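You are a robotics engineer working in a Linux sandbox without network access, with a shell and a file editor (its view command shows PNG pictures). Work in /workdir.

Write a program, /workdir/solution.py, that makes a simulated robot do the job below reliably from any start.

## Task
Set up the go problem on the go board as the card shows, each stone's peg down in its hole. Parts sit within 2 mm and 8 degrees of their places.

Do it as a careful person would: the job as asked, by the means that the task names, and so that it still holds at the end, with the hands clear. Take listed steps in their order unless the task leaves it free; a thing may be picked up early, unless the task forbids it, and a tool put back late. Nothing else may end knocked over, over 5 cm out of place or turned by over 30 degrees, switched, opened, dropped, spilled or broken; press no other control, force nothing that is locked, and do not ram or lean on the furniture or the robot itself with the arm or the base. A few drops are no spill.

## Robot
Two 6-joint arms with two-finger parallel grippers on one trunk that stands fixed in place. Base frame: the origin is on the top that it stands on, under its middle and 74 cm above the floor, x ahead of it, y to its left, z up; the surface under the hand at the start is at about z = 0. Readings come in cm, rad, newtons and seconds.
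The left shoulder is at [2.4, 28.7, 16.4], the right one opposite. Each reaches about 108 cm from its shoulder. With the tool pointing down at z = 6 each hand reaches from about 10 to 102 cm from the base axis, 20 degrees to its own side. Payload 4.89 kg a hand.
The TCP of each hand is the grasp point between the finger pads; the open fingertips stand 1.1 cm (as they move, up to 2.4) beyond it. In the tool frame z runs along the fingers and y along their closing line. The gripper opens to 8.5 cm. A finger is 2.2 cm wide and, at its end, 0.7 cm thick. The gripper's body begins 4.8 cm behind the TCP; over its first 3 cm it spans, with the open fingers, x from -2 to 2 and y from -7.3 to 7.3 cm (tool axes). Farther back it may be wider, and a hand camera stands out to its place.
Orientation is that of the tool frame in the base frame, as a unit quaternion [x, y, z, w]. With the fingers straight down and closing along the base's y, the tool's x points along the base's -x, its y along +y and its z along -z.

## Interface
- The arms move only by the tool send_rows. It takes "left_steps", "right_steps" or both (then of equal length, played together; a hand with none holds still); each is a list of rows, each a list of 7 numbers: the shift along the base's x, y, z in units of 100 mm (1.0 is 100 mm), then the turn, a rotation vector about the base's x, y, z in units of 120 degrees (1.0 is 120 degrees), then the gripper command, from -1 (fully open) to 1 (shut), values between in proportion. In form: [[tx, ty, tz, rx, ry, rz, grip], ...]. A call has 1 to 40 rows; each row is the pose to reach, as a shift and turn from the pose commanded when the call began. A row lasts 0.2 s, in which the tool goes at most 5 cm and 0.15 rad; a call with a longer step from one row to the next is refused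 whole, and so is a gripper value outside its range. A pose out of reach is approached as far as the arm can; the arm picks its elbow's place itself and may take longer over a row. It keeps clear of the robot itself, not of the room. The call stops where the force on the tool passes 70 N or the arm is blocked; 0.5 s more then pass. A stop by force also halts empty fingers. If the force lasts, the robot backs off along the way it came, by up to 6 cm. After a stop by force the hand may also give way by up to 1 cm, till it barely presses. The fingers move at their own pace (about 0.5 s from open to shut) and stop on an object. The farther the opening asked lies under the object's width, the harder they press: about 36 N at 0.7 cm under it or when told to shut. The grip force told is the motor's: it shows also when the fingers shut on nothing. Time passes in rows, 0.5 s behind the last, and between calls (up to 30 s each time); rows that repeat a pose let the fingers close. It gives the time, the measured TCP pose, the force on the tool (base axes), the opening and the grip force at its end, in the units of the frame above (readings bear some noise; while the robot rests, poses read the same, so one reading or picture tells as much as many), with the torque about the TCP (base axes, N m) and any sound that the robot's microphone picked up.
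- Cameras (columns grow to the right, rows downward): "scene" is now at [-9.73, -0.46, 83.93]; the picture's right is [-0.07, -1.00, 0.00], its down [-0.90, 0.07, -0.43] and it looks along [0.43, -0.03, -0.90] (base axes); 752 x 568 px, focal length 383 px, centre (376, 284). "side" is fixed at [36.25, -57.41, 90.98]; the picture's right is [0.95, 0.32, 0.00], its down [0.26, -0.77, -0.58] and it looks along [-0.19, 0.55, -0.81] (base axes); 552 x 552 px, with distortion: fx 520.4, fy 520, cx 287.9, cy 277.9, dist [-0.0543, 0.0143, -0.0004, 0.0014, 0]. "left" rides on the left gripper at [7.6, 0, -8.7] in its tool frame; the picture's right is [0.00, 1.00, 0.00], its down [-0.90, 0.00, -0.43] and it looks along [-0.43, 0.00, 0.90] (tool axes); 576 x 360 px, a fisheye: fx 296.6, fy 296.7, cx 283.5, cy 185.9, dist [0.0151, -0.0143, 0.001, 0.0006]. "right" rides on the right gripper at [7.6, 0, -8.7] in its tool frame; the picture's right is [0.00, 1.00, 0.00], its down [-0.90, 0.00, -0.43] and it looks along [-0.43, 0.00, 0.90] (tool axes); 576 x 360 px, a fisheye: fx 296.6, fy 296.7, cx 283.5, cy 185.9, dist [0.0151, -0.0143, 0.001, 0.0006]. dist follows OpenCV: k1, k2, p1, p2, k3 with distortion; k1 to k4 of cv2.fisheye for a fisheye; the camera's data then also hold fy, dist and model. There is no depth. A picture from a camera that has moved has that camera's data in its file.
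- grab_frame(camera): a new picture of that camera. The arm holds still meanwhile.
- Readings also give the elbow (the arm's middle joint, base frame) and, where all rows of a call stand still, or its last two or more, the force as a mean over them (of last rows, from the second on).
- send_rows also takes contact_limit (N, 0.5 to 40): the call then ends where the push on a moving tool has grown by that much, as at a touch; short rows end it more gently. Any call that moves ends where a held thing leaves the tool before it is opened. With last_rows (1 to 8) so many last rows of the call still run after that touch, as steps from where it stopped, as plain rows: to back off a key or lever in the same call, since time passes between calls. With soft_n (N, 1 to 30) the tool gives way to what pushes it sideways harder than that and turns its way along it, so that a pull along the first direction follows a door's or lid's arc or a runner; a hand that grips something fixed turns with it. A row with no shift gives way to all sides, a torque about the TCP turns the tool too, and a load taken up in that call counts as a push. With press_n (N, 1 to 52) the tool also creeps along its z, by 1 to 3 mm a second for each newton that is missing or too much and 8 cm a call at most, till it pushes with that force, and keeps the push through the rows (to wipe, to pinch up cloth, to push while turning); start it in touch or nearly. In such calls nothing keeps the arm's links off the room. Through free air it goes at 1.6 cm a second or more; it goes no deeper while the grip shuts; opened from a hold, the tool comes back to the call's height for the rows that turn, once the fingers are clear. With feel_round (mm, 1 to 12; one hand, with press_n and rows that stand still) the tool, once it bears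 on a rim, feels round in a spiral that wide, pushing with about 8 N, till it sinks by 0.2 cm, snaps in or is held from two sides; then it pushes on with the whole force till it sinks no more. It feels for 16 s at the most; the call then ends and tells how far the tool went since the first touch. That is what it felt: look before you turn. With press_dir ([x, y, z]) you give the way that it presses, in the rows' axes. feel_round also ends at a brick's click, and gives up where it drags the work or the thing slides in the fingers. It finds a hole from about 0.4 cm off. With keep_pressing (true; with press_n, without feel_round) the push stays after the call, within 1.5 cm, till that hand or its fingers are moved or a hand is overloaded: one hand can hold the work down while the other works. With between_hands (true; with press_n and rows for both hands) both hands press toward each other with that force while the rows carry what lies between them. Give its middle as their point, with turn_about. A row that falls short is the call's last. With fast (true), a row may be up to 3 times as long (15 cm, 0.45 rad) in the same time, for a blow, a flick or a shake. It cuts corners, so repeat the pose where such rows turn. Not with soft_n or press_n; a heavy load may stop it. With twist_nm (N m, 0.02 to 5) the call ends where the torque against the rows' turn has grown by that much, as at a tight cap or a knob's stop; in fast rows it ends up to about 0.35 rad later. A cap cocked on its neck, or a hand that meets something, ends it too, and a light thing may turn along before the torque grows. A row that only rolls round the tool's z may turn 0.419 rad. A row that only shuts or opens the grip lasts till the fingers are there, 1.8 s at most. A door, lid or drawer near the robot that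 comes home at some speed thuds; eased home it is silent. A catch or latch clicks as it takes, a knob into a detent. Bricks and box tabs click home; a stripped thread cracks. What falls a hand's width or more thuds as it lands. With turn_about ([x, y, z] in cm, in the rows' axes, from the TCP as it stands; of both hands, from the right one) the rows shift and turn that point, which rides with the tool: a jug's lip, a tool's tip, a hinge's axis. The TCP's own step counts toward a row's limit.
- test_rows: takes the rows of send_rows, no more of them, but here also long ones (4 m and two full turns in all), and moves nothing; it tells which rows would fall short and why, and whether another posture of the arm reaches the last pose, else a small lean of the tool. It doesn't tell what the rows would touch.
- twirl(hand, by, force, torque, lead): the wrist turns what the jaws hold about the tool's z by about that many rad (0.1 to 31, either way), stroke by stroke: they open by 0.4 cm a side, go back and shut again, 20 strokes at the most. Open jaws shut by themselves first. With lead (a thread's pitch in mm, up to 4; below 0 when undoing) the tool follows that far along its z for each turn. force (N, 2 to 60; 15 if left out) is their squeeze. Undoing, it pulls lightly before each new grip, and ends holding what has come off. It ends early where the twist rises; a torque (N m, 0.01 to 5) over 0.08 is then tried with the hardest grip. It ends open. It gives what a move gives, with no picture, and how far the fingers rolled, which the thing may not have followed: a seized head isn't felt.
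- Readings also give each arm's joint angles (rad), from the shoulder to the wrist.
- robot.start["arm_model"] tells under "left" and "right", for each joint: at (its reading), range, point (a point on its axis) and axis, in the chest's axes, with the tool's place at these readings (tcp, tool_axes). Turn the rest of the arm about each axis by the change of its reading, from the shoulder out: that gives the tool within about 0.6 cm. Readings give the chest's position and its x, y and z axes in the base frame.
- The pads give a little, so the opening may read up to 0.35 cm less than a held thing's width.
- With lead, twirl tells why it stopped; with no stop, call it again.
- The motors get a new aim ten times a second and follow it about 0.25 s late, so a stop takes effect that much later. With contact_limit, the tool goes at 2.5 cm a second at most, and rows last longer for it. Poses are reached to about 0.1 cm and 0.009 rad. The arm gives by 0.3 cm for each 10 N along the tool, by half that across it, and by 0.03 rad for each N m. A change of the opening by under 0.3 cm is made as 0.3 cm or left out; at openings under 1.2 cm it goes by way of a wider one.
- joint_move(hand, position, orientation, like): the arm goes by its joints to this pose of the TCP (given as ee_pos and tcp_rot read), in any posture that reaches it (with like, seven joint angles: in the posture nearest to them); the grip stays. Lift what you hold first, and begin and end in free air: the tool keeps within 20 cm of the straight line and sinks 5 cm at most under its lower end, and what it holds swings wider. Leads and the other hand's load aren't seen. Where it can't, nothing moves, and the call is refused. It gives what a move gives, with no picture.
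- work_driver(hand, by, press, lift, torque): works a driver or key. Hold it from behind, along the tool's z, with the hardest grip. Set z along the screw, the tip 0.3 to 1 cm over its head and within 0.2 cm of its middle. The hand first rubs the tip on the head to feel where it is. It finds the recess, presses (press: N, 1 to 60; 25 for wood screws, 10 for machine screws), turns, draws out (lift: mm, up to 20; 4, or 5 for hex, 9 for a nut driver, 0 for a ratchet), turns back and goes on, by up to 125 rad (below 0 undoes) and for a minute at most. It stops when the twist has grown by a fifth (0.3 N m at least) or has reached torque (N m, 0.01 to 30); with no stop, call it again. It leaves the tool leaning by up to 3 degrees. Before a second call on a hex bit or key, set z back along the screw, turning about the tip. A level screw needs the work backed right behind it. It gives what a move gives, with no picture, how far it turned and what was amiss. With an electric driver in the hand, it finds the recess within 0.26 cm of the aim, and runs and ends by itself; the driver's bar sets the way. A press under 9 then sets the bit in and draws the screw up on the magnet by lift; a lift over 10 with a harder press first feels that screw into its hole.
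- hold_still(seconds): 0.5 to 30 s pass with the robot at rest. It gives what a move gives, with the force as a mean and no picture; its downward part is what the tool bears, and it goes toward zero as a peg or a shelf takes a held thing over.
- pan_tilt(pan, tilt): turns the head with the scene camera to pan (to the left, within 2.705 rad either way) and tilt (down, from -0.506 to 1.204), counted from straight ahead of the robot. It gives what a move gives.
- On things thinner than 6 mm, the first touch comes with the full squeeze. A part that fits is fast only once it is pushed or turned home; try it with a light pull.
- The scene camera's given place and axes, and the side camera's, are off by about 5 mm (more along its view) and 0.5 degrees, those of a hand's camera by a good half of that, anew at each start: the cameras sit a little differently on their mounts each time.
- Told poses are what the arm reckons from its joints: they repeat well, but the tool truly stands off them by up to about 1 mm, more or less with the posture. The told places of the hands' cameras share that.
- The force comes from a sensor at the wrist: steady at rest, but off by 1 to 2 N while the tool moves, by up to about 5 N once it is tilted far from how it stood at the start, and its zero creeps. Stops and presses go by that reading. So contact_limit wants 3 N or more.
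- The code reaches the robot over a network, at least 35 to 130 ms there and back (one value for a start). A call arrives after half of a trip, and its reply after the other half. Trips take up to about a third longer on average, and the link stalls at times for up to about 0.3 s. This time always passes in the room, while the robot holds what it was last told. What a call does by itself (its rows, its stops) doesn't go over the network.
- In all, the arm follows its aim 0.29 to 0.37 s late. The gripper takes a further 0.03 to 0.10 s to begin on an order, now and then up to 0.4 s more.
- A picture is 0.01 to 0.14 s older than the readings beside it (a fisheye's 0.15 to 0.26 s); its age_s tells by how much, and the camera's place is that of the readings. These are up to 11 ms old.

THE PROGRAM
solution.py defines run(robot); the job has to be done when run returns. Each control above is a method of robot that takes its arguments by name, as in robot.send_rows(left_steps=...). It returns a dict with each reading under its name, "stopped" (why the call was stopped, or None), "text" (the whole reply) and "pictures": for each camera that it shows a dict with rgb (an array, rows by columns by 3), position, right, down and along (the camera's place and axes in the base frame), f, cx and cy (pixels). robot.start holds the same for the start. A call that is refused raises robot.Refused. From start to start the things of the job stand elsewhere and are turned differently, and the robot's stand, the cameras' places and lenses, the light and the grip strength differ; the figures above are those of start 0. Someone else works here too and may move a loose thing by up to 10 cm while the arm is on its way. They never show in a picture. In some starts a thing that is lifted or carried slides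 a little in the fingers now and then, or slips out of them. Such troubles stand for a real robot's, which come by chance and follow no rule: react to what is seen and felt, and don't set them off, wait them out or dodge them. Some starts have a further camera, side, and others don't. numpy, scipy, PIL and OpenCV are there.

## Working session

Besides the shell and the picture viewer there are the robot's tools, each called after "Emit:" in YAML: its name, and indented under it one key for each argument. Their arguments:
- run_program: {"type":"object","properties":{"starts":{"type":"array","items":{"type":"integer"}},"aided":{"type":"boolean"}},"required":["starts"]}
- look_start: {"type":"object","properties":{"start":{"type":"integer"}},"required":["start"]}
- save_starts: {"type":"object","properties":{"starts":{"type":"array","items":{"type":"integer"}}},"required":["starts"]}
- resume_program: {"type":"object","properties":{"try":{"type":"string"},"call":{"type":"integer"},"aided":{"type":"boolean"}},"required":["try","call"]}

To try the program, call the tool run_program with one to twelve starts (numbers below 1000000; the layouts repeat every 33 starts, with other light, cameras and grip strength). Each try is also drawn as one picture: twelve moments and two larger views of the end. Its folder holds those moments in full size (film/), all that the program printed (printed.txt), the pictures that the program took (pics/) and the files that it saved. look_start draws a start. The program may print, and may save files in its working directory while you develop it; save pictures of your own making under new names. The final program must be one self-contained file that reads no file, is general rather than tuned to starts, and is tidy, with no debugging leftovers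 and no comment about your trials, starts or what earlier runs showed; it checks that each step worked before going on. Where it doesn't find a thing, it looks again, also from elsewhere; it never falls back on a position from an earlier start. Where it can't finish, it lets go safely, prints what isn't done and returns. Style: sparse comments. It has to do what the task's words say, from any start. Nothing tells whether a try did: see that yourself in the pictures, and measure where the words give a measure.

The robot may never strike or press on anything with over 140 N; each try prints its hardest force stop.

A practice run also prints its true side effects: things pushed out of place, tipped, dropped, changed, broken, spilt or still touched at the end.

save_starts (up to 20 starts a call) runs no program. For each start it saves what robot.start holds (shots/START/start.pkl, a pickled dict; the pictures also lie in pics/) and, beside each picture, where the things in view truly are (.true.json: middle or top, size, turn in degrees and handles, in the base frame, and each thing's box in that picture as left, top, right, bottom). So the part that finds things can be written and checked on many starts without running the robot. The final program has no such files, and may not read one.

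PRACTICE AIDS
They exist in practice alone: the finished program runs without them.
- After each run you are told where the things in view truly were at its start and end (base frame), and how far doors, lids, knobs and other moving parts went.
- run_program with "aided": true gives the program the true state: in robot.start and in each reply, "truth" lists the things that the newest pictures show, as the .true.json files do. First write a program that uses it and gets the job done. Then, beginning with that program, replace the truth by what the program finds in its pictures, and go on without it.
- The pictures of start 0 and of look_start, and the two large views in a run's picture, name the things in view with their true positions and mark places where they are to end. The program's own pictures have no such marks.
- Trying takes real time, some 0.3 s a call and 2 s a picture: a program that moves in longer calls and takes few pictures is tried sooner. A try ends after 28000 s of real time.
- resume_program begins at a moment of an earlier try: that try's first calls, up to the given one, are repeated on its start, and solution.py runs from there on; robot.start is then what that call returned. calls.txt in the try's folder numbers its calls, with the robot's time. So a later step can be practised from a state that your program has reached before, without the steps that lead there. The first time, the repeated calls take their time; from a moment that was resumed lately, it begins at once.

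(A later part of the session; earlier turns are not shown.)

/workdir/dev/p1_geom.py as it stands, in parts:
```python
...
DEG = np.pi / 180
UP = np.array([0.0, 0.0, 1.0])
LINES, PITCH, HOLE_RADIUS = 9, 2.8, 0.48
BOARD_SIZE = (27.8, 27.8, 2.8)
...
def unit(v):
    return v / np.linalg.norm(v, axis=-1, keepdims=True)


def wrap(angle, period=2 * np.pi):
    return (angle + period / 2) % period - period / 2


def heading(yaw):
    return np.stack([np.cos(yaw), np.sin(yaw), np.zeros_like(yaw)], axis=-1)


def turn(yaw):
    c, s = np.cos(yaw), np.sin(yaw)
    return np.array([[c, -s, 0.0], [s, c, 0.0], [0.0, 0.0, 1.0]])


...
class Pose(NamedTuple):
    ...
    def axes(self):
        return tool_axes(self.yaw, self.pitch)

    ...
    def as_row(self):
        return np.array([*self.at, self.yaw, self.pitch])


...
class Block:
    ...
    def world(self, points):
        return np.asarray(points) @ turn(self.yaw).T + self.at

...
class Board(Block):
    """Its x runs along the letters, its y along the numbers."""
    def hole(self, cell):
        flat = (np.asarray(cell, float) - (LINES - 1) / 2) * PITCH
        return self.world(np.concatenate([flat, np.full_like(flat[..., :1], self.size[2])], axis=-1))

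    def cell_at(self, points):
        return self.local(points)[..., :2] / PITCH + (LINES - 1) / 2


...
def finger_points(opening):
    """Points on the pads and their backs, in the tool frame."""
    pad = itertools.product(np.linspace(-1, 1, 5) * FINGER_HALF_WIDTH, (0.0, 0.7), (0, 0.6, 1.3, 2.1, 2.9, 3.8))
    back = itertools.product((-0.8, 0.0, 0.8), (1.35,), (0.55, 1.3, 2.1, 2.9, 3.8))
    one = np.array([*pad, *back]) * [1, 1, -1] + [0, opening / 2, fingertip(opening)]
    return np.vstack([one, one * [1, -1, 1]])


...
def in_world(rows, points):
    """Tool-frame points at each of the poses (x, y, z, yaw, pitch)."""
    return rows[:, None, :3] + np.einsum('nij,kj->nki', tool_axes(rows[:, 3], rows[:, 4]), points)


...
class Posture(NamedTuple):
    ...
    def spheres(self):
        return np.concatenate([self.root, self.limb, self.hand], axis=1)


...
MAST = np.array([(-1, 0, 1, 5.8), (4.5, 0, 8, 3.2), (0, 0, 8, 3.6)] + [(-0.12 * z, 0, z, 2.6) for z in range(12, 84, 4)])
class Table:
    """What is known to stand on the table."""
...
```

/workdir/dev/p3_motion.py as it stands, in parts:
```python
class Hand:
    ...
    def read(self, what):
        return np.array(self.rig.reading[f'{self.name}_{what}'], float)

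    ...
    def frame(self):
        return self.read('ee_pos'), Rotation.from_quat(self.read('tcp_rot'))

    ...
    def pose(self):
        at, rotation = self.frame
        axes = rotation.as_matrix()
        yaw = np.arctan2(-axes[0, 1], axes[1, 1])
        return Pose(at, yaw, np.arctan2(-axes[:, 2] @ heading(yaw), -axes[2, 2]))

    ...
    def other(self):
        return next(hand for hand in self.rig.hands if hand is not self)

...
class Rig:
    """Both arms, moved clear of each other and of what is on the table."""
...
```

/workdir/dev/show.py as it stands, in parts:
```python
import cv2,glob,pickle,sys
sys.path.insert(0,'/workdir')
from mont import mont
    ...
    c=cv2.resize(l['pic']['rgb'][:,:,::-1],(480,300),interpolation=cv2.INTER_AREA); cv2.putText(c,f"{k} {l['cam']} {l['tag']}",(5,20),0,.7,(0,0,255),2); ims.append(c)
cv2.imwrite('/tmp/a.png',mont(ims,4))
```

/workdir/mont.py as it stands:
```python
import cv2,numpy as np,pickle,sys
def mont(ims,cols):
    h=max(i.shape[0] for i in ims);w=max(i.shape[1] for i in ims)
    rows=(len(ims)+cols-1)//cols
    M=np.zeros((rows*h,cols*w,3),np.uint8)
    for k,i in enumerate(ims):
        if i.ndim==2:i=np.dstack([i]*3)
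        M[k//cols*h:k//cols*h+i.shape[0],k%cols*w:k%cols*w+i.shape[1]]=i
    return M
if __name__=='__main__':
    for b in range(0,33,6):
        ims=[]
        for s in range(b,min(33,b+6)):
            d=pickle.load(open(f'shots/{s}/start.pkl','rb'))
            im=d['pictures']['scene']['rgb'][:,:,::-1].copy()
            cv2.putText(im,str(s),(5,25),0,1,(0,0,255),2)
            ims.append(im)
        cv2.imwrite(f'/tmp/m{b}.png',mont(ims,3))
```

Emit:
run_program:
  starts: [6,9,10,14,48,16,19,21]
  aided: true

```text
start 6: the program ran to its end; ended at 120 s after 83 calls; force stops 0; side effects: none; picture: runs/009_start6/film.png
truly, at the start (base frame, cm): go board middle [32.4, 5.7, 1.4], turned 83.0 degrees; black go stone middle [22.7, 45.1, 1.1], turned -58.0 degrees; black go stone middle [32.2, 33.6, 1.1], turned 9.0 degrees; black go stone middle [36.3, 36.9, 1.1], turned -164.0 degrees; black go stone middle [39.3, 25.7, 1.1], turned -43.0 degrees; black go stone middle [14.9, 32.6, 1.1], turned -59.0 degrees; white go stone middle [27.3, -33.4, 1.1], turned -88.0 degrees; white go stone middle [20.5, -34.1, 1.1], turned 58.0 degrees; white go stone middle [31.4, -14.5, 0.8], turned -172.0 degrees; white go stone middle [17.5, -14.8, 1.1], turned 97.0 degrees; white go stone middle [32.4, -21.7, 1.1], turned -172.0 degrees; go problem card middle [60.3, 6.1, 13.3], turned -89.0 degrees; stone rack middle [25.5, 31.0, 1.2], turned -90.0 degrees; stone rack middle [25.5, -21.0, 1.2], turned -90.0 degrees
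truly, at the end (base frame, cm): go board middle [32.4, 5.7, 1.4], turned 83.0 degrees; black go stone middle [22.7, 45.1, 1.1], turned -58.0 degrees; black go stone middle [32.2, 33.6, 1.1], turned 9.0 degrees; black go stone middle [36.3, 36.9, 1.1], turned -164.0 degrees; black go stone middle [39.3, 25.7, 1.1], turned -43.0 degrees; black go stone middle [14.9, 32.6, 1.1], turned -59.0 degrees; white go stone middle [27.3, -33.4, 1.1], turned -88.0 degrees; white go stone middle [20.5, -34.1, 1.1], turned 58.0 degrees; white go stone middle [31.4, -14.5, 0.8], turned -172.0 degrees; white go stone middle [17.5, -14.8, 1.1], turned 97.0 degrees; white go stone middle [32.4, -21.7, 1.1], turned -172.0 degrees

start 9: the program ran to its end; ended at 104 s after 81 calls; force stops 0; side effects: none; picture: runs/009_start9/film.png
truly, at the start (base frame, cm): go board middle [35.1, -5.0, 1.4], turned -90.0 degrees; black go stone middle [19.7, 14.1, 1.1], turned -92.0 degrees; black go stone middle [16.9, 30.7, 1.1], turned -110.0 degrees; black go stone middle [16.2, 8.7, 1.1], turned 9.0 degrees; black go stone middle [30.6, 25.8, 0.8], turned -106.0 degrees; black go stone middle [32.5, 29.6, 1.1], turned 150.0 degrees; white go stone middle [14.2, 1.3, 1.1], turned 149.0 degrees; white go stone middle [14.0, -13.9, 1.1], turned 173.0 degrees; white go stone middle [14.7, -33.8, 1.1], turned -56.0 degrees; white go stone middle [15.9, -27.7, 1.1], turned 32.0 degrees; white go stone middle [33.8, -25.1, 1.1], turned 30.0 degrees; go problem card middle [60.6, -6.7, 13.3], turned -90.0 degrees; stone rack middle [24.5, 23.2, 1.2], turned -84.0 degrees
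truly, at the end (base frame, cm): go board middle [35.1, -5.0, 1.4], turned -90.0 degrees; black go stone middle [19.7, 14.1, 1.1], turned -92.0 degrees; black go stone middle [16.9, 30.7, 1.1], turned -110.0 degrees; black go stone middle [16.2, 8.7, 1.1], turned 9.0 degrees; black go stone middle [30.6, 25.8, 0.8], turned -106.0 degrees; black go stone middle [32.5, 29.6, 1.1], turned 150.0 degrees; white go stone middle [14.2, 1.3, 1.1], turned 149.0 degrees; white go stone middle [14.0, -13.9, 1.1], turned 173.0 degrees; white go stone middle [14.7, -33.8, 1.1], turned -56.0 degrees; white go stone middle [15.9, -27.7, 1.1], turned 32.0 degrees; white go stone middle [33.8, -25.1, 1.1], turned 30.0 degrees

start 10: the program ran to its end; ended at 122 s after 85 calls; force stops 0; side effects: none; picture: runs/009_start10/film.png
truly, at the start (base frame, cm): go board middle [34.0, 4.6, 1.4], turned -87.0 degrees; black go stone middle [31.1, 28.5, 1.1], turned -30.0 degrees; black go stone middle [15.3, 17.2, 1.1], turned 109.0 degrees; black go stone middle [37.6, 38.6, 1.1], turned -137.0 degrees; black go stone middle [26.2, 22.7, 1.1], turned 99.0 degrees; black go stone middle [27.7, 45.2, 1.1], turned 8.0 degrees; white go stone middle [37.1, -24.9, 1.1], turned 179.0 degrees; white go stone middle [16.0, -7.8, 1.1], turned 103.0 degrees; white go stone middle [13.7, -15.1, 1.1], turned -72.0 degrees; white go stone middle [34.2, -20.0, 1.1], turned 105.0 degrees; white go stone middle [16.3, -2.4, 1.1], turned -117.0 degrees; go problem card middle [60.4, 5.0, 13.3], turned -90.0 degrees; stone rack middle [25.2, 32.9, 1.2], turned -95.0 degrees
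truly, at the end (base frame, cm): go board middle [34.0, 4.6, 1.4], turned -87.0 degrees; black go stone middle [31.1, 28.5, 1.1], turned -30.0 degrees; black go stone middle [15.3, 17.2, 1.1], turned 109.0 degrees; black go stone middle [37.6, 38.6, 1.1], turned -137.0 degrees; black go stone middle [26.2, 22.7, 1.1], turned 99.0 degrees; black go stone middle [27.7, 45.2, 1.1], turned 8.0 degrees; white go stone middle [37.1, -24.9, 1.1], turned 179.0 degrees; white go stone middle [16.0, -7.8, 1.1], turned 103.0 degrees; white go stone middle [13.7, -15.1, 1.1], turned -72.0 degrees; white go stone middle [34.2, -20.0, 1.1], turned 105.0 degrees; white go stone middle [16.3, -2.4, 1.1], turned -117.0 degrees

start 14: the program ran to its end; ended at 117 s after 84 calls; force stops 0; side effects: none; picture: runs/009_start14/film.png
truly, at the start (base frame, cm): go board middle [33.4, 5.0, 1.4], turned -90.0 degrees; black go stone middle [14.4, 12.4, 1.1], turned -44.0 degrees; black go stone middle [15.8, 2.3, 1.1], turned -50.0 degrees; black go stone middle [13.3, 25.8, 1.1], turned 60.0 degrees; black go stone middle [24.2, 42.0, 1.1], turned -147.0 degrees; black go stone middle [33.1, 23.7, 1.1], turned 104.0 degrees; white go stone middle [38.3, -12.8, 1.1], turned 42.0 degrees; white go stone middle [22.6, -31.9, 1.1], turned -109.0 degrees; white go stone middle [37.4, -33.4, 1.0], turned 84.0 degrees; white go stone middle [26.8, -16.2, 1.0], turned 66.0 degrees; white go stone middle [13.2, -3.5, 1.1], turned -44.0 degrees; go problem card middle [59.4, 6.2, 13.3], turned -89.0 degrees; stone rack middle [25.5, 31.0, 1.2], turned -90.0 degrees; stone rack middle [31.9, -25.3, 1.2], turned -99.0 degrees
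truly, at the end (base frame, cm): go board middle [33.4, 5.0, 1.4], turned -90.0 degrees; black go stone middle [14.4, 12.4, 1.1], turned -44.0 degrees; black go stone middle [15.8, 2.3, 1.1], turned -50.0 degrees; black go stone middle [13.3, 25.8, 1.1], turned 60.0 degrees; black go stone middle [24.2, 42.0, 1.1], turned -147.0 degrees; black go stone middle [33.1, 23.7, 1.1], turned 104.0 degrees; white go stone middle [38.3, -12.8, 1.1], turned 42.0 degrees; white go stone middle [22.6, -31.9, 1.1], turned -109.0 degrees; white go stone middle [37.4, -33.4, 1.0], turned 84.0 degrees; white go stone middle [26.8, -16.2, 1.0], turned 66.0 degrees; white go stone middle [13.2, -3.5, 1.1], turned -44.0 degrees

start 48: the program ran to its end; ended at 133 s after 93 calls; force stops 0; side effects: none; picture: runs/009_start48/film.png
truly, at the start (base frame, cm): go board middle [33.4, 4.5, 1.4], turned -89.0 degrees; black go stone middle [37.6, 22.7, 1.1], turned -123.0 degrees; black go stone middle [33.8, 29.1, 1.1], turned 71.0 degrees; black go stone middle [36.8, 33.0, 1.1], turned 14.0 degrees; black go stone middle [25.7, 21.2, 1.0], turned 10.0 degrees; black go stone middle [13.0, 20.0, 1.1], turned -121.0 degrees; white go stone middle [30.3, -10.4, 0.8], turned 6.0 degrees; white go stone middle [18.2, -14.0, 1.1], turned 45.0 degrees; white go stone middle [14.4, -25.4, 1.1], turned -142.0 degrees; white go stone middle [15.1, -5.8, 1.1], turned 114.0 degrees; white go stone middle [36.2, -14.9, 1.1], turned -173.0 degrees; go problem card middle [59.3, 2.6, 13.3], turned -90.0 degrees; stone rack middle [24.1, 34.9, 1.2], turned -77.0 degrees; stone rack middle [26.6, -24.8, 1.2], turned -93.0 degrees
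truly, at the end (base frame, cm): go board middle [33.4, 4.5, 1.4], turned -89.0 degrees; black go stone middle [37.6, 22.7, 1.1], turned -123.0 degrees; black go stone middle [33.8, 29.1, 1.1], turned 71.0 degrees; black go stone middle [36.8, 33.0, 1.1], turned 14.0 degrees; black go stone middle [25.7, 21.2, 1.0], turned 10.0 degrees; black go stone middle [13.0, 20.0, 1.1], turned -121.0 degrees; white go stone middle [30.3, -10.4, 0.8], turned 6.0 degrees; white go stone middle [18.2, -14.0, 1.1], turned 45.0 degrees; white go stone middle [14.4, -25.4, 1.1], turned -142.0 degrees; white go stone middle [15.1, -5.8, 1.1], turned 114.0 degrees; white go stone middle [36.2, -14.9, 1.1], turned -173.0 degrees

start 16: the program ran to its end; ended at 117 s after 85 calls; force stops 0; side effects: none; picture: runs/009_start16/film.png
truly, at the start (base frame, cm): go board middle [32.9, 5.9, 1.4], turned -94.0 degrees; black go stone middle [21.1, 42.9, 1.1], turned 21.0 degrees; black go stone middle [32.1, 28.7, 1.0], turned 92.0 degrees; black go stone middle [32.5, 34.5, 1.1], turned -76.0 degrees; black go stone middle [16.8, 29.9, 1.1], turned -140.0 degrees; black go stone middle [18.4, 37.2, 1.1], turned 41.0 degrees; white go stone middle [21.4, -33.2, 1.1], turned -63.0 degrees; white go stone middle [18.6, -27.2, 1.1], turned 49.0 degrees; white go stone middle [35.9, -15.9, 1.1], turned -29.0 degrees; white go stone middle [14.0, -7.2, 1.1], turned 96.0 degrees; white go stone middle [19.8, -12.7, 1.1], turned -43.0 degrees; go problem card middle [59.5, 0.8, 13.3], turned -90.0 degrees; stone rack middle [25.5, -21.0, 1.2], turned -90.0 degrees
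truly, at the end (base frame, cm): go board middle [32.9, 5.9, 1.4], turned -94.0 degrees; black go stone middle [21.1, 42.9, 1.1], turned 21.0 degrees; black go stone middle [32.1, 28.7, 1.0], turned 92.0 degrees; black go stone middle [32.5, 34.5, 1.1], turned -76.0 degrees; black go stone middle [16.8, 29.9, 1.1], turned -140.0 degrees; white go stone middle [21.4, -33.2, 1.1], turned -63.0 degrees; white go stone middle [18.6, -27.2, 1.1], turned 49.0 degrees; white go stone middle [35.9, -15.9, 1.1], turned -29.0 degrees; white go stone middle [14.0, -7.2, 1.1], turned 96.0 degrees; white go stone middle [19.8, -12.7, 1.1], turned -43.0 degrees

start 19: the program ran to its end; ended at 114 s after 85 calls; force stops 0; side effects: none; picture: runs/009_start19/film.png
truly, at the start (base frame, cm): go board middle [26.2, 3.5, 1.4], turned -89.0 degrees; black go stone middle [38.0, 23.5, 1.1], turned 164.0 degrees; black go stone middle [18.5, 39.2, 1.1], turned -83.0 degrees; black go stone middle [14.9, 31.7, 1.1], turned -97.0 degrees; black go stone middle [37.0, 32.4, 1.1], turned 142.0 degrees; black go stone middle [32.6, 22.5, 1.1], turned -149.0 degrees; white go stone middle [33.8, -27.8, 1.1], turned 23.0 degrees; white go stone middle [18.7, -14.7, 1.1], turned 85.0 degrees; white go stone middle [23.9, -29.4, 0.8], turned 56.0 degrees; white go stone middle [32.5, -20.3, 1.1], turned 6.0 degrees; white go stone middle [17.1, -24.6, 1.1], turned 93.0 degrees; go problem card middle [55.7, -1.0, 13.3], turned -100.0 degrees; stone rack middle [25.5, -21.0, 1.2], turned -90.0 degrees; stone rack middle [25.5, 31.0, 1.2], turned -90.0 degrees
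truly, at the end (base frame, cm): go board middle [26.2, 3.5, 1.4], turned -89.0 degrees; black go stone middle [38.0, 23.5, 1.1], turned 164.0 degrees; black go stone middle [18.5, 39.2, 1.1], turned -83.0 degrees; black go stone middle [14.9, 31.7, 1.1], turned -97.0 degrees; black go stone middle [37.0, 32.4, 1.1], turned 142.0 degrees; black go stone middle [32.6, 22.5, 1.1], turned -149.0 degrees; white go stone middle [33.8, -27.8, 1.1], turned 23.0 degrees; white go stone middle [18.7, -14.7, 1.1], turned 85.0 degrees; white go stone middle [23.9, -29.4, 0.8], turned 56.0 degrees; white go stone middle [32.5, -20.3, 1.1], turned 6.0 degrees; white go stone middle [17.1, -24.6, 1.1], turned 93.0 degrees

start 21: the program ran to its end; ended at 137 s after 95 calls; force stops 0; side effects: none; picture: runs/009_start21/film.png
truly, at the start (base frame, cm): go board middle [34.4, 5.8, 1.4], turned -88.0 degrees; black go stone middle [14.8, 26.2, 1.1], turned 121.0 degrees; black go stone middle [34.2, 39.1, 1.1], turned -79.0 degrees; black go stone middle [29.4, 42.5, 1.1], turned 38.0 degrees; black go stone middle [36.5, 25.8, 1.1], turned -107.0 degrees; black go stone middle [15.1, 14.7, 1.1], turned -56.0 degrees; white go stone middle [18.6, -32.5, 1.1], turned -119.0 degrees; white go stone middle [14.5, -3.2, 1.1], turned 134.0 degrees; white go stone middle [35.6, -30.1, 0.8], turned 37.0 degrees; white go stone middle [14.5, -27.6, 1.1], turned 171.0 degrees; white go stone middle [16.7, -11.3, 1.1], turned -140.0 degrees; go problem card middle [60.4, 5.0, 13.3], turned -90.0 degrees; stone rack middle [31.8, -22.2, 1.2], turned -108.0 degrees
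truly, at the end (base frame, cm): go board middle [34.4, 5.8, 1.4], turned -88.0 degrees; black go stone middle [14.8, 26.2, 1.1], turned 121.0 degrees; black go stone middle [34.2, 39.1, 1.1], turned -79.0 degrees; black go stone middle [29.4, 42.5, 1.1], turned 38.0 degrees; black go stone middle [36.5, 25.8, 1.1], turned -107.0 degrees; black go stone middle [15.1, 14.7, 1.1], turned -56.0 degrees; white go stone middle [18.6, -32.5, 1.1], turned -119.0 degrees; white go stone middle [14.5, -3.2, 1.1], turned 134.0 degrees; white go stone middle [35.6, -30.1, 0.8], turned 37.0 degrees; white go stone middle [14.5, -27.6, 1.1], turned 171.0 degrees; white go stone middle [16.7, -11.3, 1.1], turned -140.0 degrees
```

```bash
cd /workdir; cat runs/009_*/printed.txt; cat > dev/p2a_view.py <<'E'

class View:
    """A picture with its camera; mount corrects the told place and axes, in the camera's own frame."""

    def __init__(self, picture, mount=np.zeros(6)):
        self.picture = picture
        self.rgb = cv2.GaussianBlur(picture['rgb'].astype(np.float32), (0, 0), 0.6)
        self.visible = np.ones(self.rgb.shape[:2], np.uint8)
        self.focal = np.array([picture['f'], picture.get('fy', picture['f'])])
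        self.centre = np.array([picture['cx'], picture['cy']]) - 0.5
        self.fisheye = picture.get('model') == 'fisheye'
        self.remount(mount)

    def remount(self, mount):
        told = np.array([self.picture[key] for key in ('right', 'down', 'along')]).T
        self.at = self.picture['position'] + told @ mount[:3]
        self.axes = told @ Rotation.from_rotvec(mount[3:]).as_matrix()

    def project(self, points):
        local = (points - self.at) @ self.axes
        if not self.fisheye:
            return local[..., :2] / np.maximum(local[..., 2:], 1e-3) * self.focal + self.centre
        off = np.maximum(np.hypot(local[..., 0], local[..., 1]), 1e-9)
        angle = np.minimum(np.arctan2(off, local[..., 2]), 1.6)
        bent = angle * np.polyval([*self.picture['dist'][::-1], 1], angle ** 2)
        return local[..., :2] * (bent / off)[..., None] * self.focal + self.centre

    def sample(self, points):
        """The colours at a 2D array of points, and where they can be seen."""
        pixels = self.project(points).astype(np.float32)
        return (cv2.remap(self.rgb, pixels, None, cv2.INTER_LINEAR),
                cv2.remap(self.visible, pixels, None, cv2.INTER_NEAREST) > 0)

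    def hide(self, spheres):
        """Masks what lies behind the spheres."""
        ring = heading(np.linspace(0, 2 * np.pi, 14, endpoint=False))[:, :2]
        for *centre, radius in spheres:
            ray = centre - self.at
            if np.linalg.norm(ray) > radius + 1 and unit(ray) @ self.axes[:, 2] > 0.1:
                outline = self.project(centre + 1.04 * radius * ring @ across(unit(ray)))
                if np.abs(outline).max() < 5000:
                    cv2.fillConvexPoly(self.visible, np.round(outline).astype(np.int32), 0)


def across(direction):
    """Two unit vectors square to the direction and to each other."""
    first = unit(np.cross(direction, UP if abs(direction[2]) < 0.999 else heading(0.0)))
    return np.array([first, np.cross(direction, first)])

E
cat > dev/crops.py <<'E'
import sys,pickle,glob
sys.path.insert(0,'/workdir')
exec(open('dev/p1_geom.py').read()+open('dev/p2a_view.py').read())
from mont import mont
ims=[];ims2=[]
for f in sorted(glob.glob('runs/009_*/log.pkl')):
    D=pickle.load(open(f,'rb'))
    for l in D['log']:
        if l['tag']!='stone': continue
        v=View(l['pic']); t=l['target']
        B=across(unit(t-v.at)); g=np.linspace(-3,3,150)
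        P=t+g[None,:,None]*B[0]+g[:,None,None]*B[1]
        c,_=v.sample(P)
        a=np.log((c[...,0]+3)/(c[...,1]+3)); b=np.log((c[...,2]+3)/(c[...,1]+3))
        im=(255*(c/255)**0.7)[:,:,::-1].astype(np.uint8).copy()
        cv2.putText(im,f.split('start')[1][:2],(2,12),0,.4,(0,0,255),1)
        ims.append(im)
        ims2.append(np.clip(np.dstack([128+350*b,128-175*(a+b),128+350*a]),0,255).astype(np.uint8))
n=12
out=[]
for k in range(0,len(ims),n):
    pad=[np.zeros_like(ims[0])]*(n-len(ims[k:k+n]))
    out+=ims[k:k+n]+pad+ims2[k:k+n]+pad
cv2.imwrite('/tmp/a.png',mont(out,n))
E
python3 dev/crops.py
```

```text
(no output)
```

View /tmp/a.png

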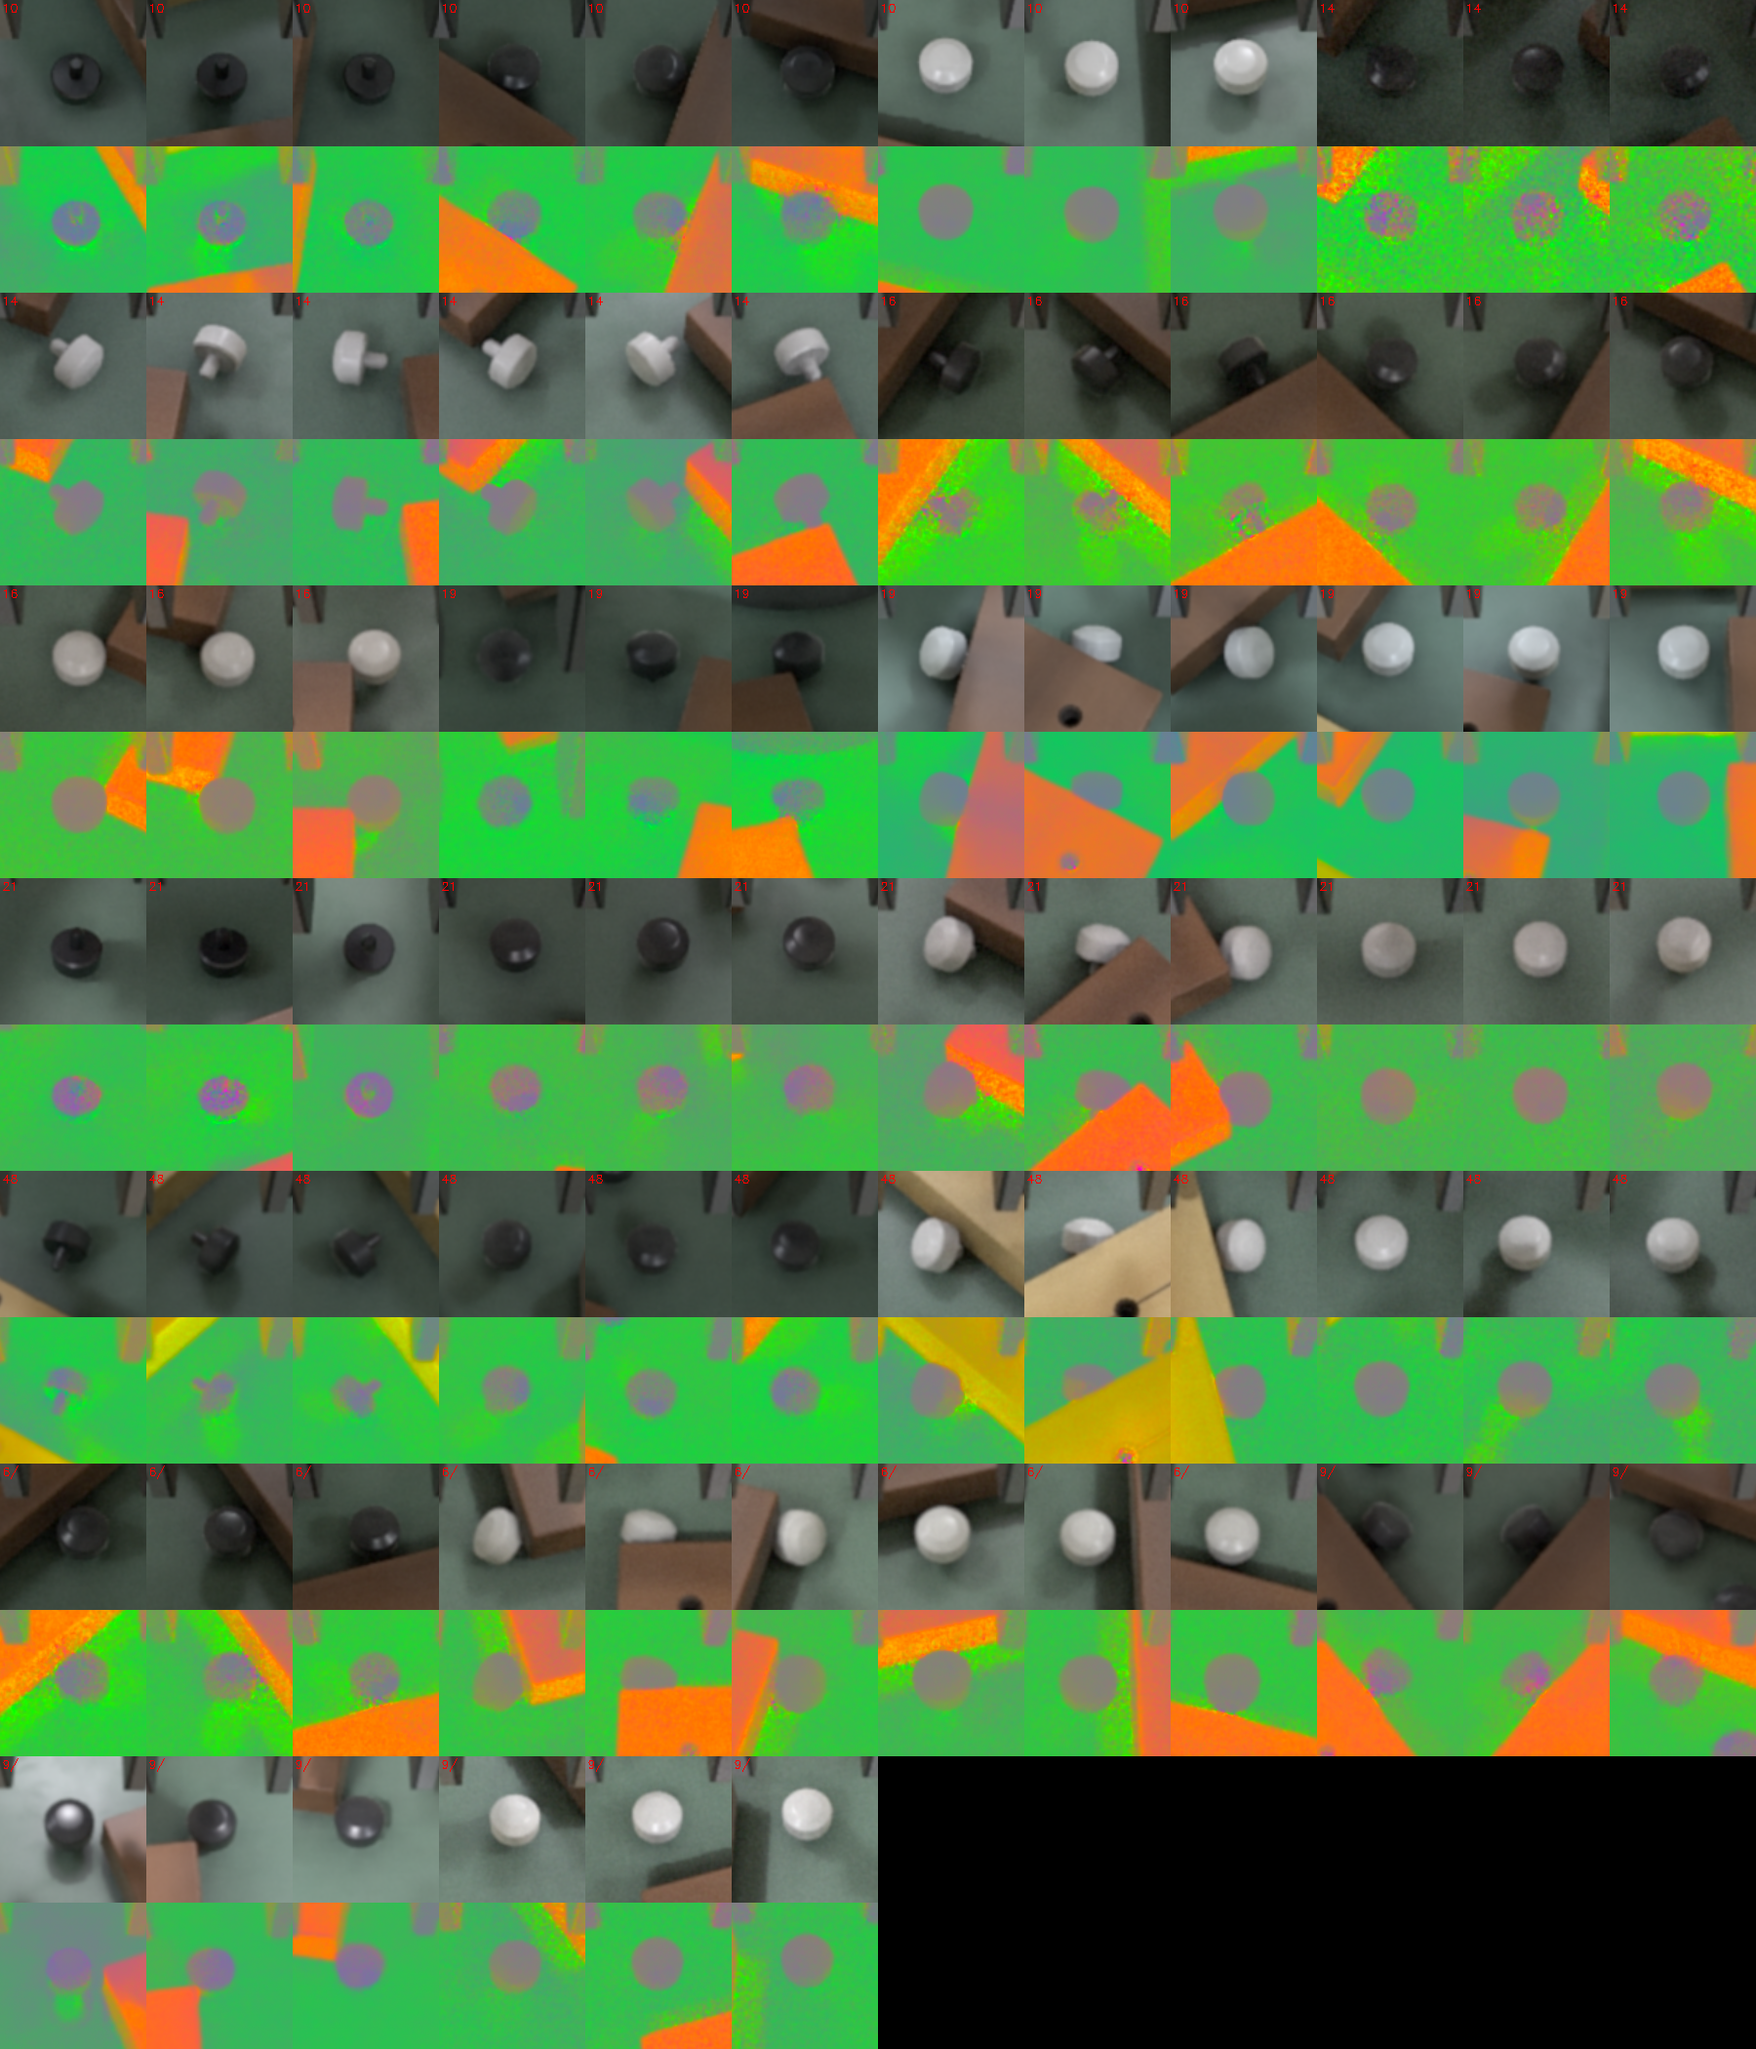

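```bash
cd /workdir; cat > dev/p2b_board.py <<'E'

def tones(rgb):
    """Log brightness, and the logs of red and of blue over green."""
    red, green, blue = np.moveaxis(np.log(rgb + 4), -1, 0)
    return (red + green + blue) / 3, red - green, blue - green


def is_mat(rgb):
    _, red, blue = tones(rgb)
    return (red < -0.06) & (red + blue < -0.17) & (blue > 1.5 * red - 0.2) & (blue < 0.1)


def is_board(rgb):
    _, red, blue = tones(rgb)
    return (blue < -0.27) & (red > 0.0) & (red < -0.8 * blue)


def is_rack(rgb):
    _, red, blue = tones(rgb)
    return (red > 0.13) & (red > -0.9 * blue)


def level_grid(centre, half, step, yaw=0.0):
    """A level square of points; the first index runs along x."""
    ticks = np.arange(-round(half / step), round(half / step) + 1) * step
    x, y = np.meshgrid(ticks, ticks, indexing='ij')
    return np.stack([x, y, 0 * x], axis=-1) @ turn(yaw).T + centre


def ring_kernel(inner, outer, step):
    radius = np.linalg.norm(level_grid(np.zeros(3), outer + step, step), axis=-1)
    kernel = np.clip((outer - radius) / step + 0.5, 0, 1) * (np.clip((radius - inner) / step + 0.5, 0, 1) if inner else 1)
    return (kernel / kernel.sum()).astype(np.float32)


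def ring_mean(values, inner, outer, step):
    return cv2.filter2D(values.astype(np.float32), -1, ring_kernel(inner, outer, step), borderType=cv2.BORDER_CONSTANT)


def peaks(score, least, apart):
    top = (score == ndimage.maximum_filter(score, int(apart) | 1)) & (score > least)
    return sorted(zip(*np.nonzero(top)), key=lambda index: -score[index])


def rectangles(mask, grid, step):
    """Middle, yaw of the long side, sides and filled share of each large patch in a level grid."""
    mask = cv2.morphologyEx(mask.astype(np.uint8), cv2.MORPH_OPEN, np.ones((3, 3), np.uint8))
    mask = cv2.morphologyEx(mask, cv2.MORPH_CLOSE, np.ones((int(1.2 / step) | 1,) * 2, np.uint8))
    for contour in cv2.findContours(mask, cv2.RETR_EXTERNAL, cv2.CHAIN_APPROX_NONE)[0]:
        outline = grid[contour[:, 0, 1], contour[:, 0, 0], :2].astype(np.float32)
        area = cv2.contourArea(outline)
        if area > 40:
            middle, (a, b), angle = cv2.minAreaRect(outline)
            yield np.array([*middle, 0.0]), (angle + 90 * (b > a)) * DEG, (max(a, b), min(a, b)), area / (a * b)


def board_outline(view, near=(35.0, 0.0)):
    grid = level_grid(np.array([*near[:2], BOARD_SIZE[2]]), 60, 0.25)
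    rgb, seen = view.sample(grid)
    for at, yaw, sides, filled in rectangles(is_board(rgb) & seen, grid, 0.25):
        if np.abs(np.array(sides) - BOARD_SIZE[0]).max() < 3.5 and filled > 0.7:
            return Board(at, wrap(yaw, np.pi / 2), BOARD_SIZE)
    return None


def find_holes(view, board):
    """Middles of the round dark spots on the board's top."""
    step = 0.08
    grid = level_grid(board.at + BOARD_SIZE[2] * UP, 17, step, board.yaw)
    rgb, seen = view.sample(grid)
    grey = rgb.mean(axis=-1)
    wood = np.maximum(ring_mean(grey, 0.7, 1.0, step), 1)
    depth = 1 - ring_mean(grey, 0, HOLE_RADIUS - 0.1, step) / wood
    sharp = np.linalg.norm(grid - view.at, axis=-1) < 2.1 * (view.at[2] - board.top)
    usable = (ring_mean(is_board(rgb), 0.7, 1.0, step) > 0.85) & (ring_mean(seen, 0, 1.0, step) > 0.99) & sharp
    disc = ring_kernel(0, HOLE_RADIUS + 0.17, step)
    half, holes = len(disc) // 2, []
    for i, j in peaks(depth, 0.48, 1.5 / step):
        if usable[i, j] and half <= min(i, j) and max(i, j) < len(grid) - half:
            window = np.s_[i - half:i + half + 1, j - half:j + half + 1]
            weight = disc * np.clip((1 - grey[window] / wood[i, j]) / depth[i, j] - 0.35, 0, 0.35)
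            holes.append(np.tensordot(weight, grid[window]) / weight.sum())
    return np.reshape(holes, (-1, 3))


def match_holes(view, board):
    """Cells and pixels of the holes in view, if they form the board's lattice near where it is expected."""
    holes = find_holes(view, board)
    if len(holes) < 8:
        return None
    best = None
    for yaw in board.yaw + np.arange(-6, 6.1, 0.5) * DEG:
        cells = Board(board.at, yaw, BOARD_SIZE).cell_at(holes)
        phase = np.exp(2j * np.pi * cells).mean(axis=0)
        if best is None or np.abs(phase).sum() > best[0]:
            best = np.abs(phase).sum(), cells - np.angle(phase) / (2 * np.pi)
    cells = np.round(best[1])
    on_lattice = np.linalg.norm(best[1] - cells, axis=1) < 0.15
    inside = on_lattice & ((cells >= 0) & (cells < LINES)).all(axis=1)
    if inside.sum() < max(8, 0.8 * len(holes)) or (on_lattice & ~inside).sum() > 1:
        return None
    return cells[inside], view.project(holes[inside])


def fit_board(matches, board, mount=None):
    """Fits the board to (view, cells, pixels); given a mount, the camera's mount is fitted with it."""
    def errors(x):
        trial = Board(x[:3], x[3], BOARD_SIZE)
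        parts = [x[2:3] / 0.1]
        if mount is not None:
            parts.append(x[4:] / np.repeat([0.3, 0.4 * DEG], 3))
        for view, cells, pixels in matches:
            if mount is not None:
                view.remount(x[4:])
            parts.append((view.project(trial.hole(cells)) - pixels).ravel())
        return np.concatenate(parts)

    start = [*board.at, board.yaw, *([] if mount is None else mount)]
    fit = optimize.least_squares(errors, start, loss='soft_l1', f_scale=0.7, x_scale='jac')
    misfit = np.median(np.abs(errors(fit.x)))
    return Board(fit.x[:3], fit.x[3], BOARD_SIZE), fit.x[4:], misfit


def board_fills(view, board):
    """Whether the board's colour shows where its margins should be."""
    ticks = np.linspace(-1, 1, 19)
    edge = np.array([np.stack([ticks, np.ones(19), np.zeros(19)], -1) @ turn(k * np.pi / 2) for k in range(4)])
    rgb, seen = view.sample(board.world(edge * (BOARD_SIZE[0] / 2 - 0.5) + BOARD_SIZE[2] * UP))
    return all(side.sum() < 6 or wood[side].mean() > 0.5 for wood, side in zip(is_board(rgb), seen))


def label_turns(view, board):
    """Quarter turns that bring the board's x along its letters: only the two edges at A1 bear print."""
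    ink = []
    for quarter in range(4):
        side = Board(board.at, board.yaw + quarter * np.pi / 2, BOARD_SIZE)
        marks = []
        for line in range(LINES):
            rgb, seen = view.sample(level_grid(side.hole((line, -0.55)), 0.7, 0.07, side.yaw))
            grey = rgb.mean(axis=-1)
            if seen.all():
                marks.append(1 - np.percentile(grey, 8) / np.percentile(grey, 80))
        ink.append(np.median(marks) if len(marks) > 3 else np.nan)
    for quarter in range(4):
        printed, bare = np.split(np.array(ink)[(quarter + np.array([0, 3, 1, 2])) % 4], 2)
        if printed.min() > max(0.15, 1.8 * bare.max()):
            return quarter
    return None

E
cat > dev/lib.py <<'E'
import sys,pickle,glob,time,json,os
sys.path.insert(0,'/workdir')
for f in sorted(glob.glob('/workdir/dev/p[123]*.py')): exec(compile(open(f).read(),f,'exec'))
from mont import mont
np.set_printoptions(precision=2,suppress=True,linewidth=170)
def mkview(l,D,mount=np.zeros(6)):
    v=View(l['pic'],mount)
    class R: start={**D['start'],**l['read']}
    rig=Rig(R,Table())
    for h in rig.hands:
        v.hide(h.spheres())
        f=in_world(h.pose.as_row()[None],finger_points(h.opening))[0]
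        for part in np.split(f,2): v.hide_hull(part)
    v.hide(MAST)
    return v
def logs():
    for f in sorted(glob.glob('/workdir/runs/009_*/log.pkl')):
        yield f.split('start')[1].split('/')[0],pickle.load(open(f,'rb'))
E
python3 - <<'E'
s=open('dev/p2a_view.py').read()
s=s.replace('''

def across(''','''
    def hide_hull(self, points, margin=0.22):
        """Masks what lies behind a convex body."""
        grown = (points[:, None] + margin * np.vstack([np.eye(3), -np.eye(3)])).reshape(-1, 3)
        grown = grown[unit(grown - self.at) @ self.axes[:, 2] > 0.2]
        if len(grown):
            cv2.fillConvexPoly(self.visible, cv2.convexHull(np.round(self.project(grown)).astype(np.int32)), 0)


def across(''')
open('dev/p2a_view.py','w').write(s)
E
cat > dev/t_board.py <<'E'
exec(open('/workdir/dev/lib.py').read())
out={}
for name,D in logs():
    tb=[t for t in D['truth'] if t['name']=='go board'][0]
    b0=board_outline(mkview(D['log'][0],D))
    print(name,tb['centre'],tb['yaw'],'scene',b0.at,round(b0.yaw/DEG,1))
    for cam in ('left','right'):
        t0=time.time()
        vs=[mkview(l,D) for l in D['log'] if l['cam']==cam and l['tag'] in('over','calib')]
        b=board_outline(vs[0]); M=[]
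        m=match_holes(vs[0],b); b,_,_=fit_board([(vs[0],*m)],b)
        for v in vs:
            m=match_holes(v,b)
            if m: M.append((v,*m))
        b,mount,mis=fit_board(M,b,np.zeros(6))
        per=[fit_board([m],b) for m in M]
        print('  ',cam,[len(m[1]) for m in M],b.at,round(b.yaw/DEG,2),'mount',mount[:3],mount[3:]/DEG,'mis %.2f'%mis,'per',np.array([p[2] for p in per]),np.abs([p[0].at-b.at for p in per]).max(0),label_turns(vs[0],b),[board_fills(v,b) for v in vs].count(False),'%.1fs'%(time.time()-t0))
        out[name,cam]=(mount,b.at,b.yaw)
pickle.dump(out,open('/workdir/dev/cal.pkl','wb'))
E
python3 dev/t_board.py
```

```text
Traceback (most recent call last):
  File "/workdir/dev/t_board.py", line 6, in <module>
    print(name,tb['centre'],tb['yaw'],'scene',b0.at,round(b0.yaw/DEG,1))
                                              ^^^^^
AttributeError: 'NoneType' object has no attribute 'at'
```

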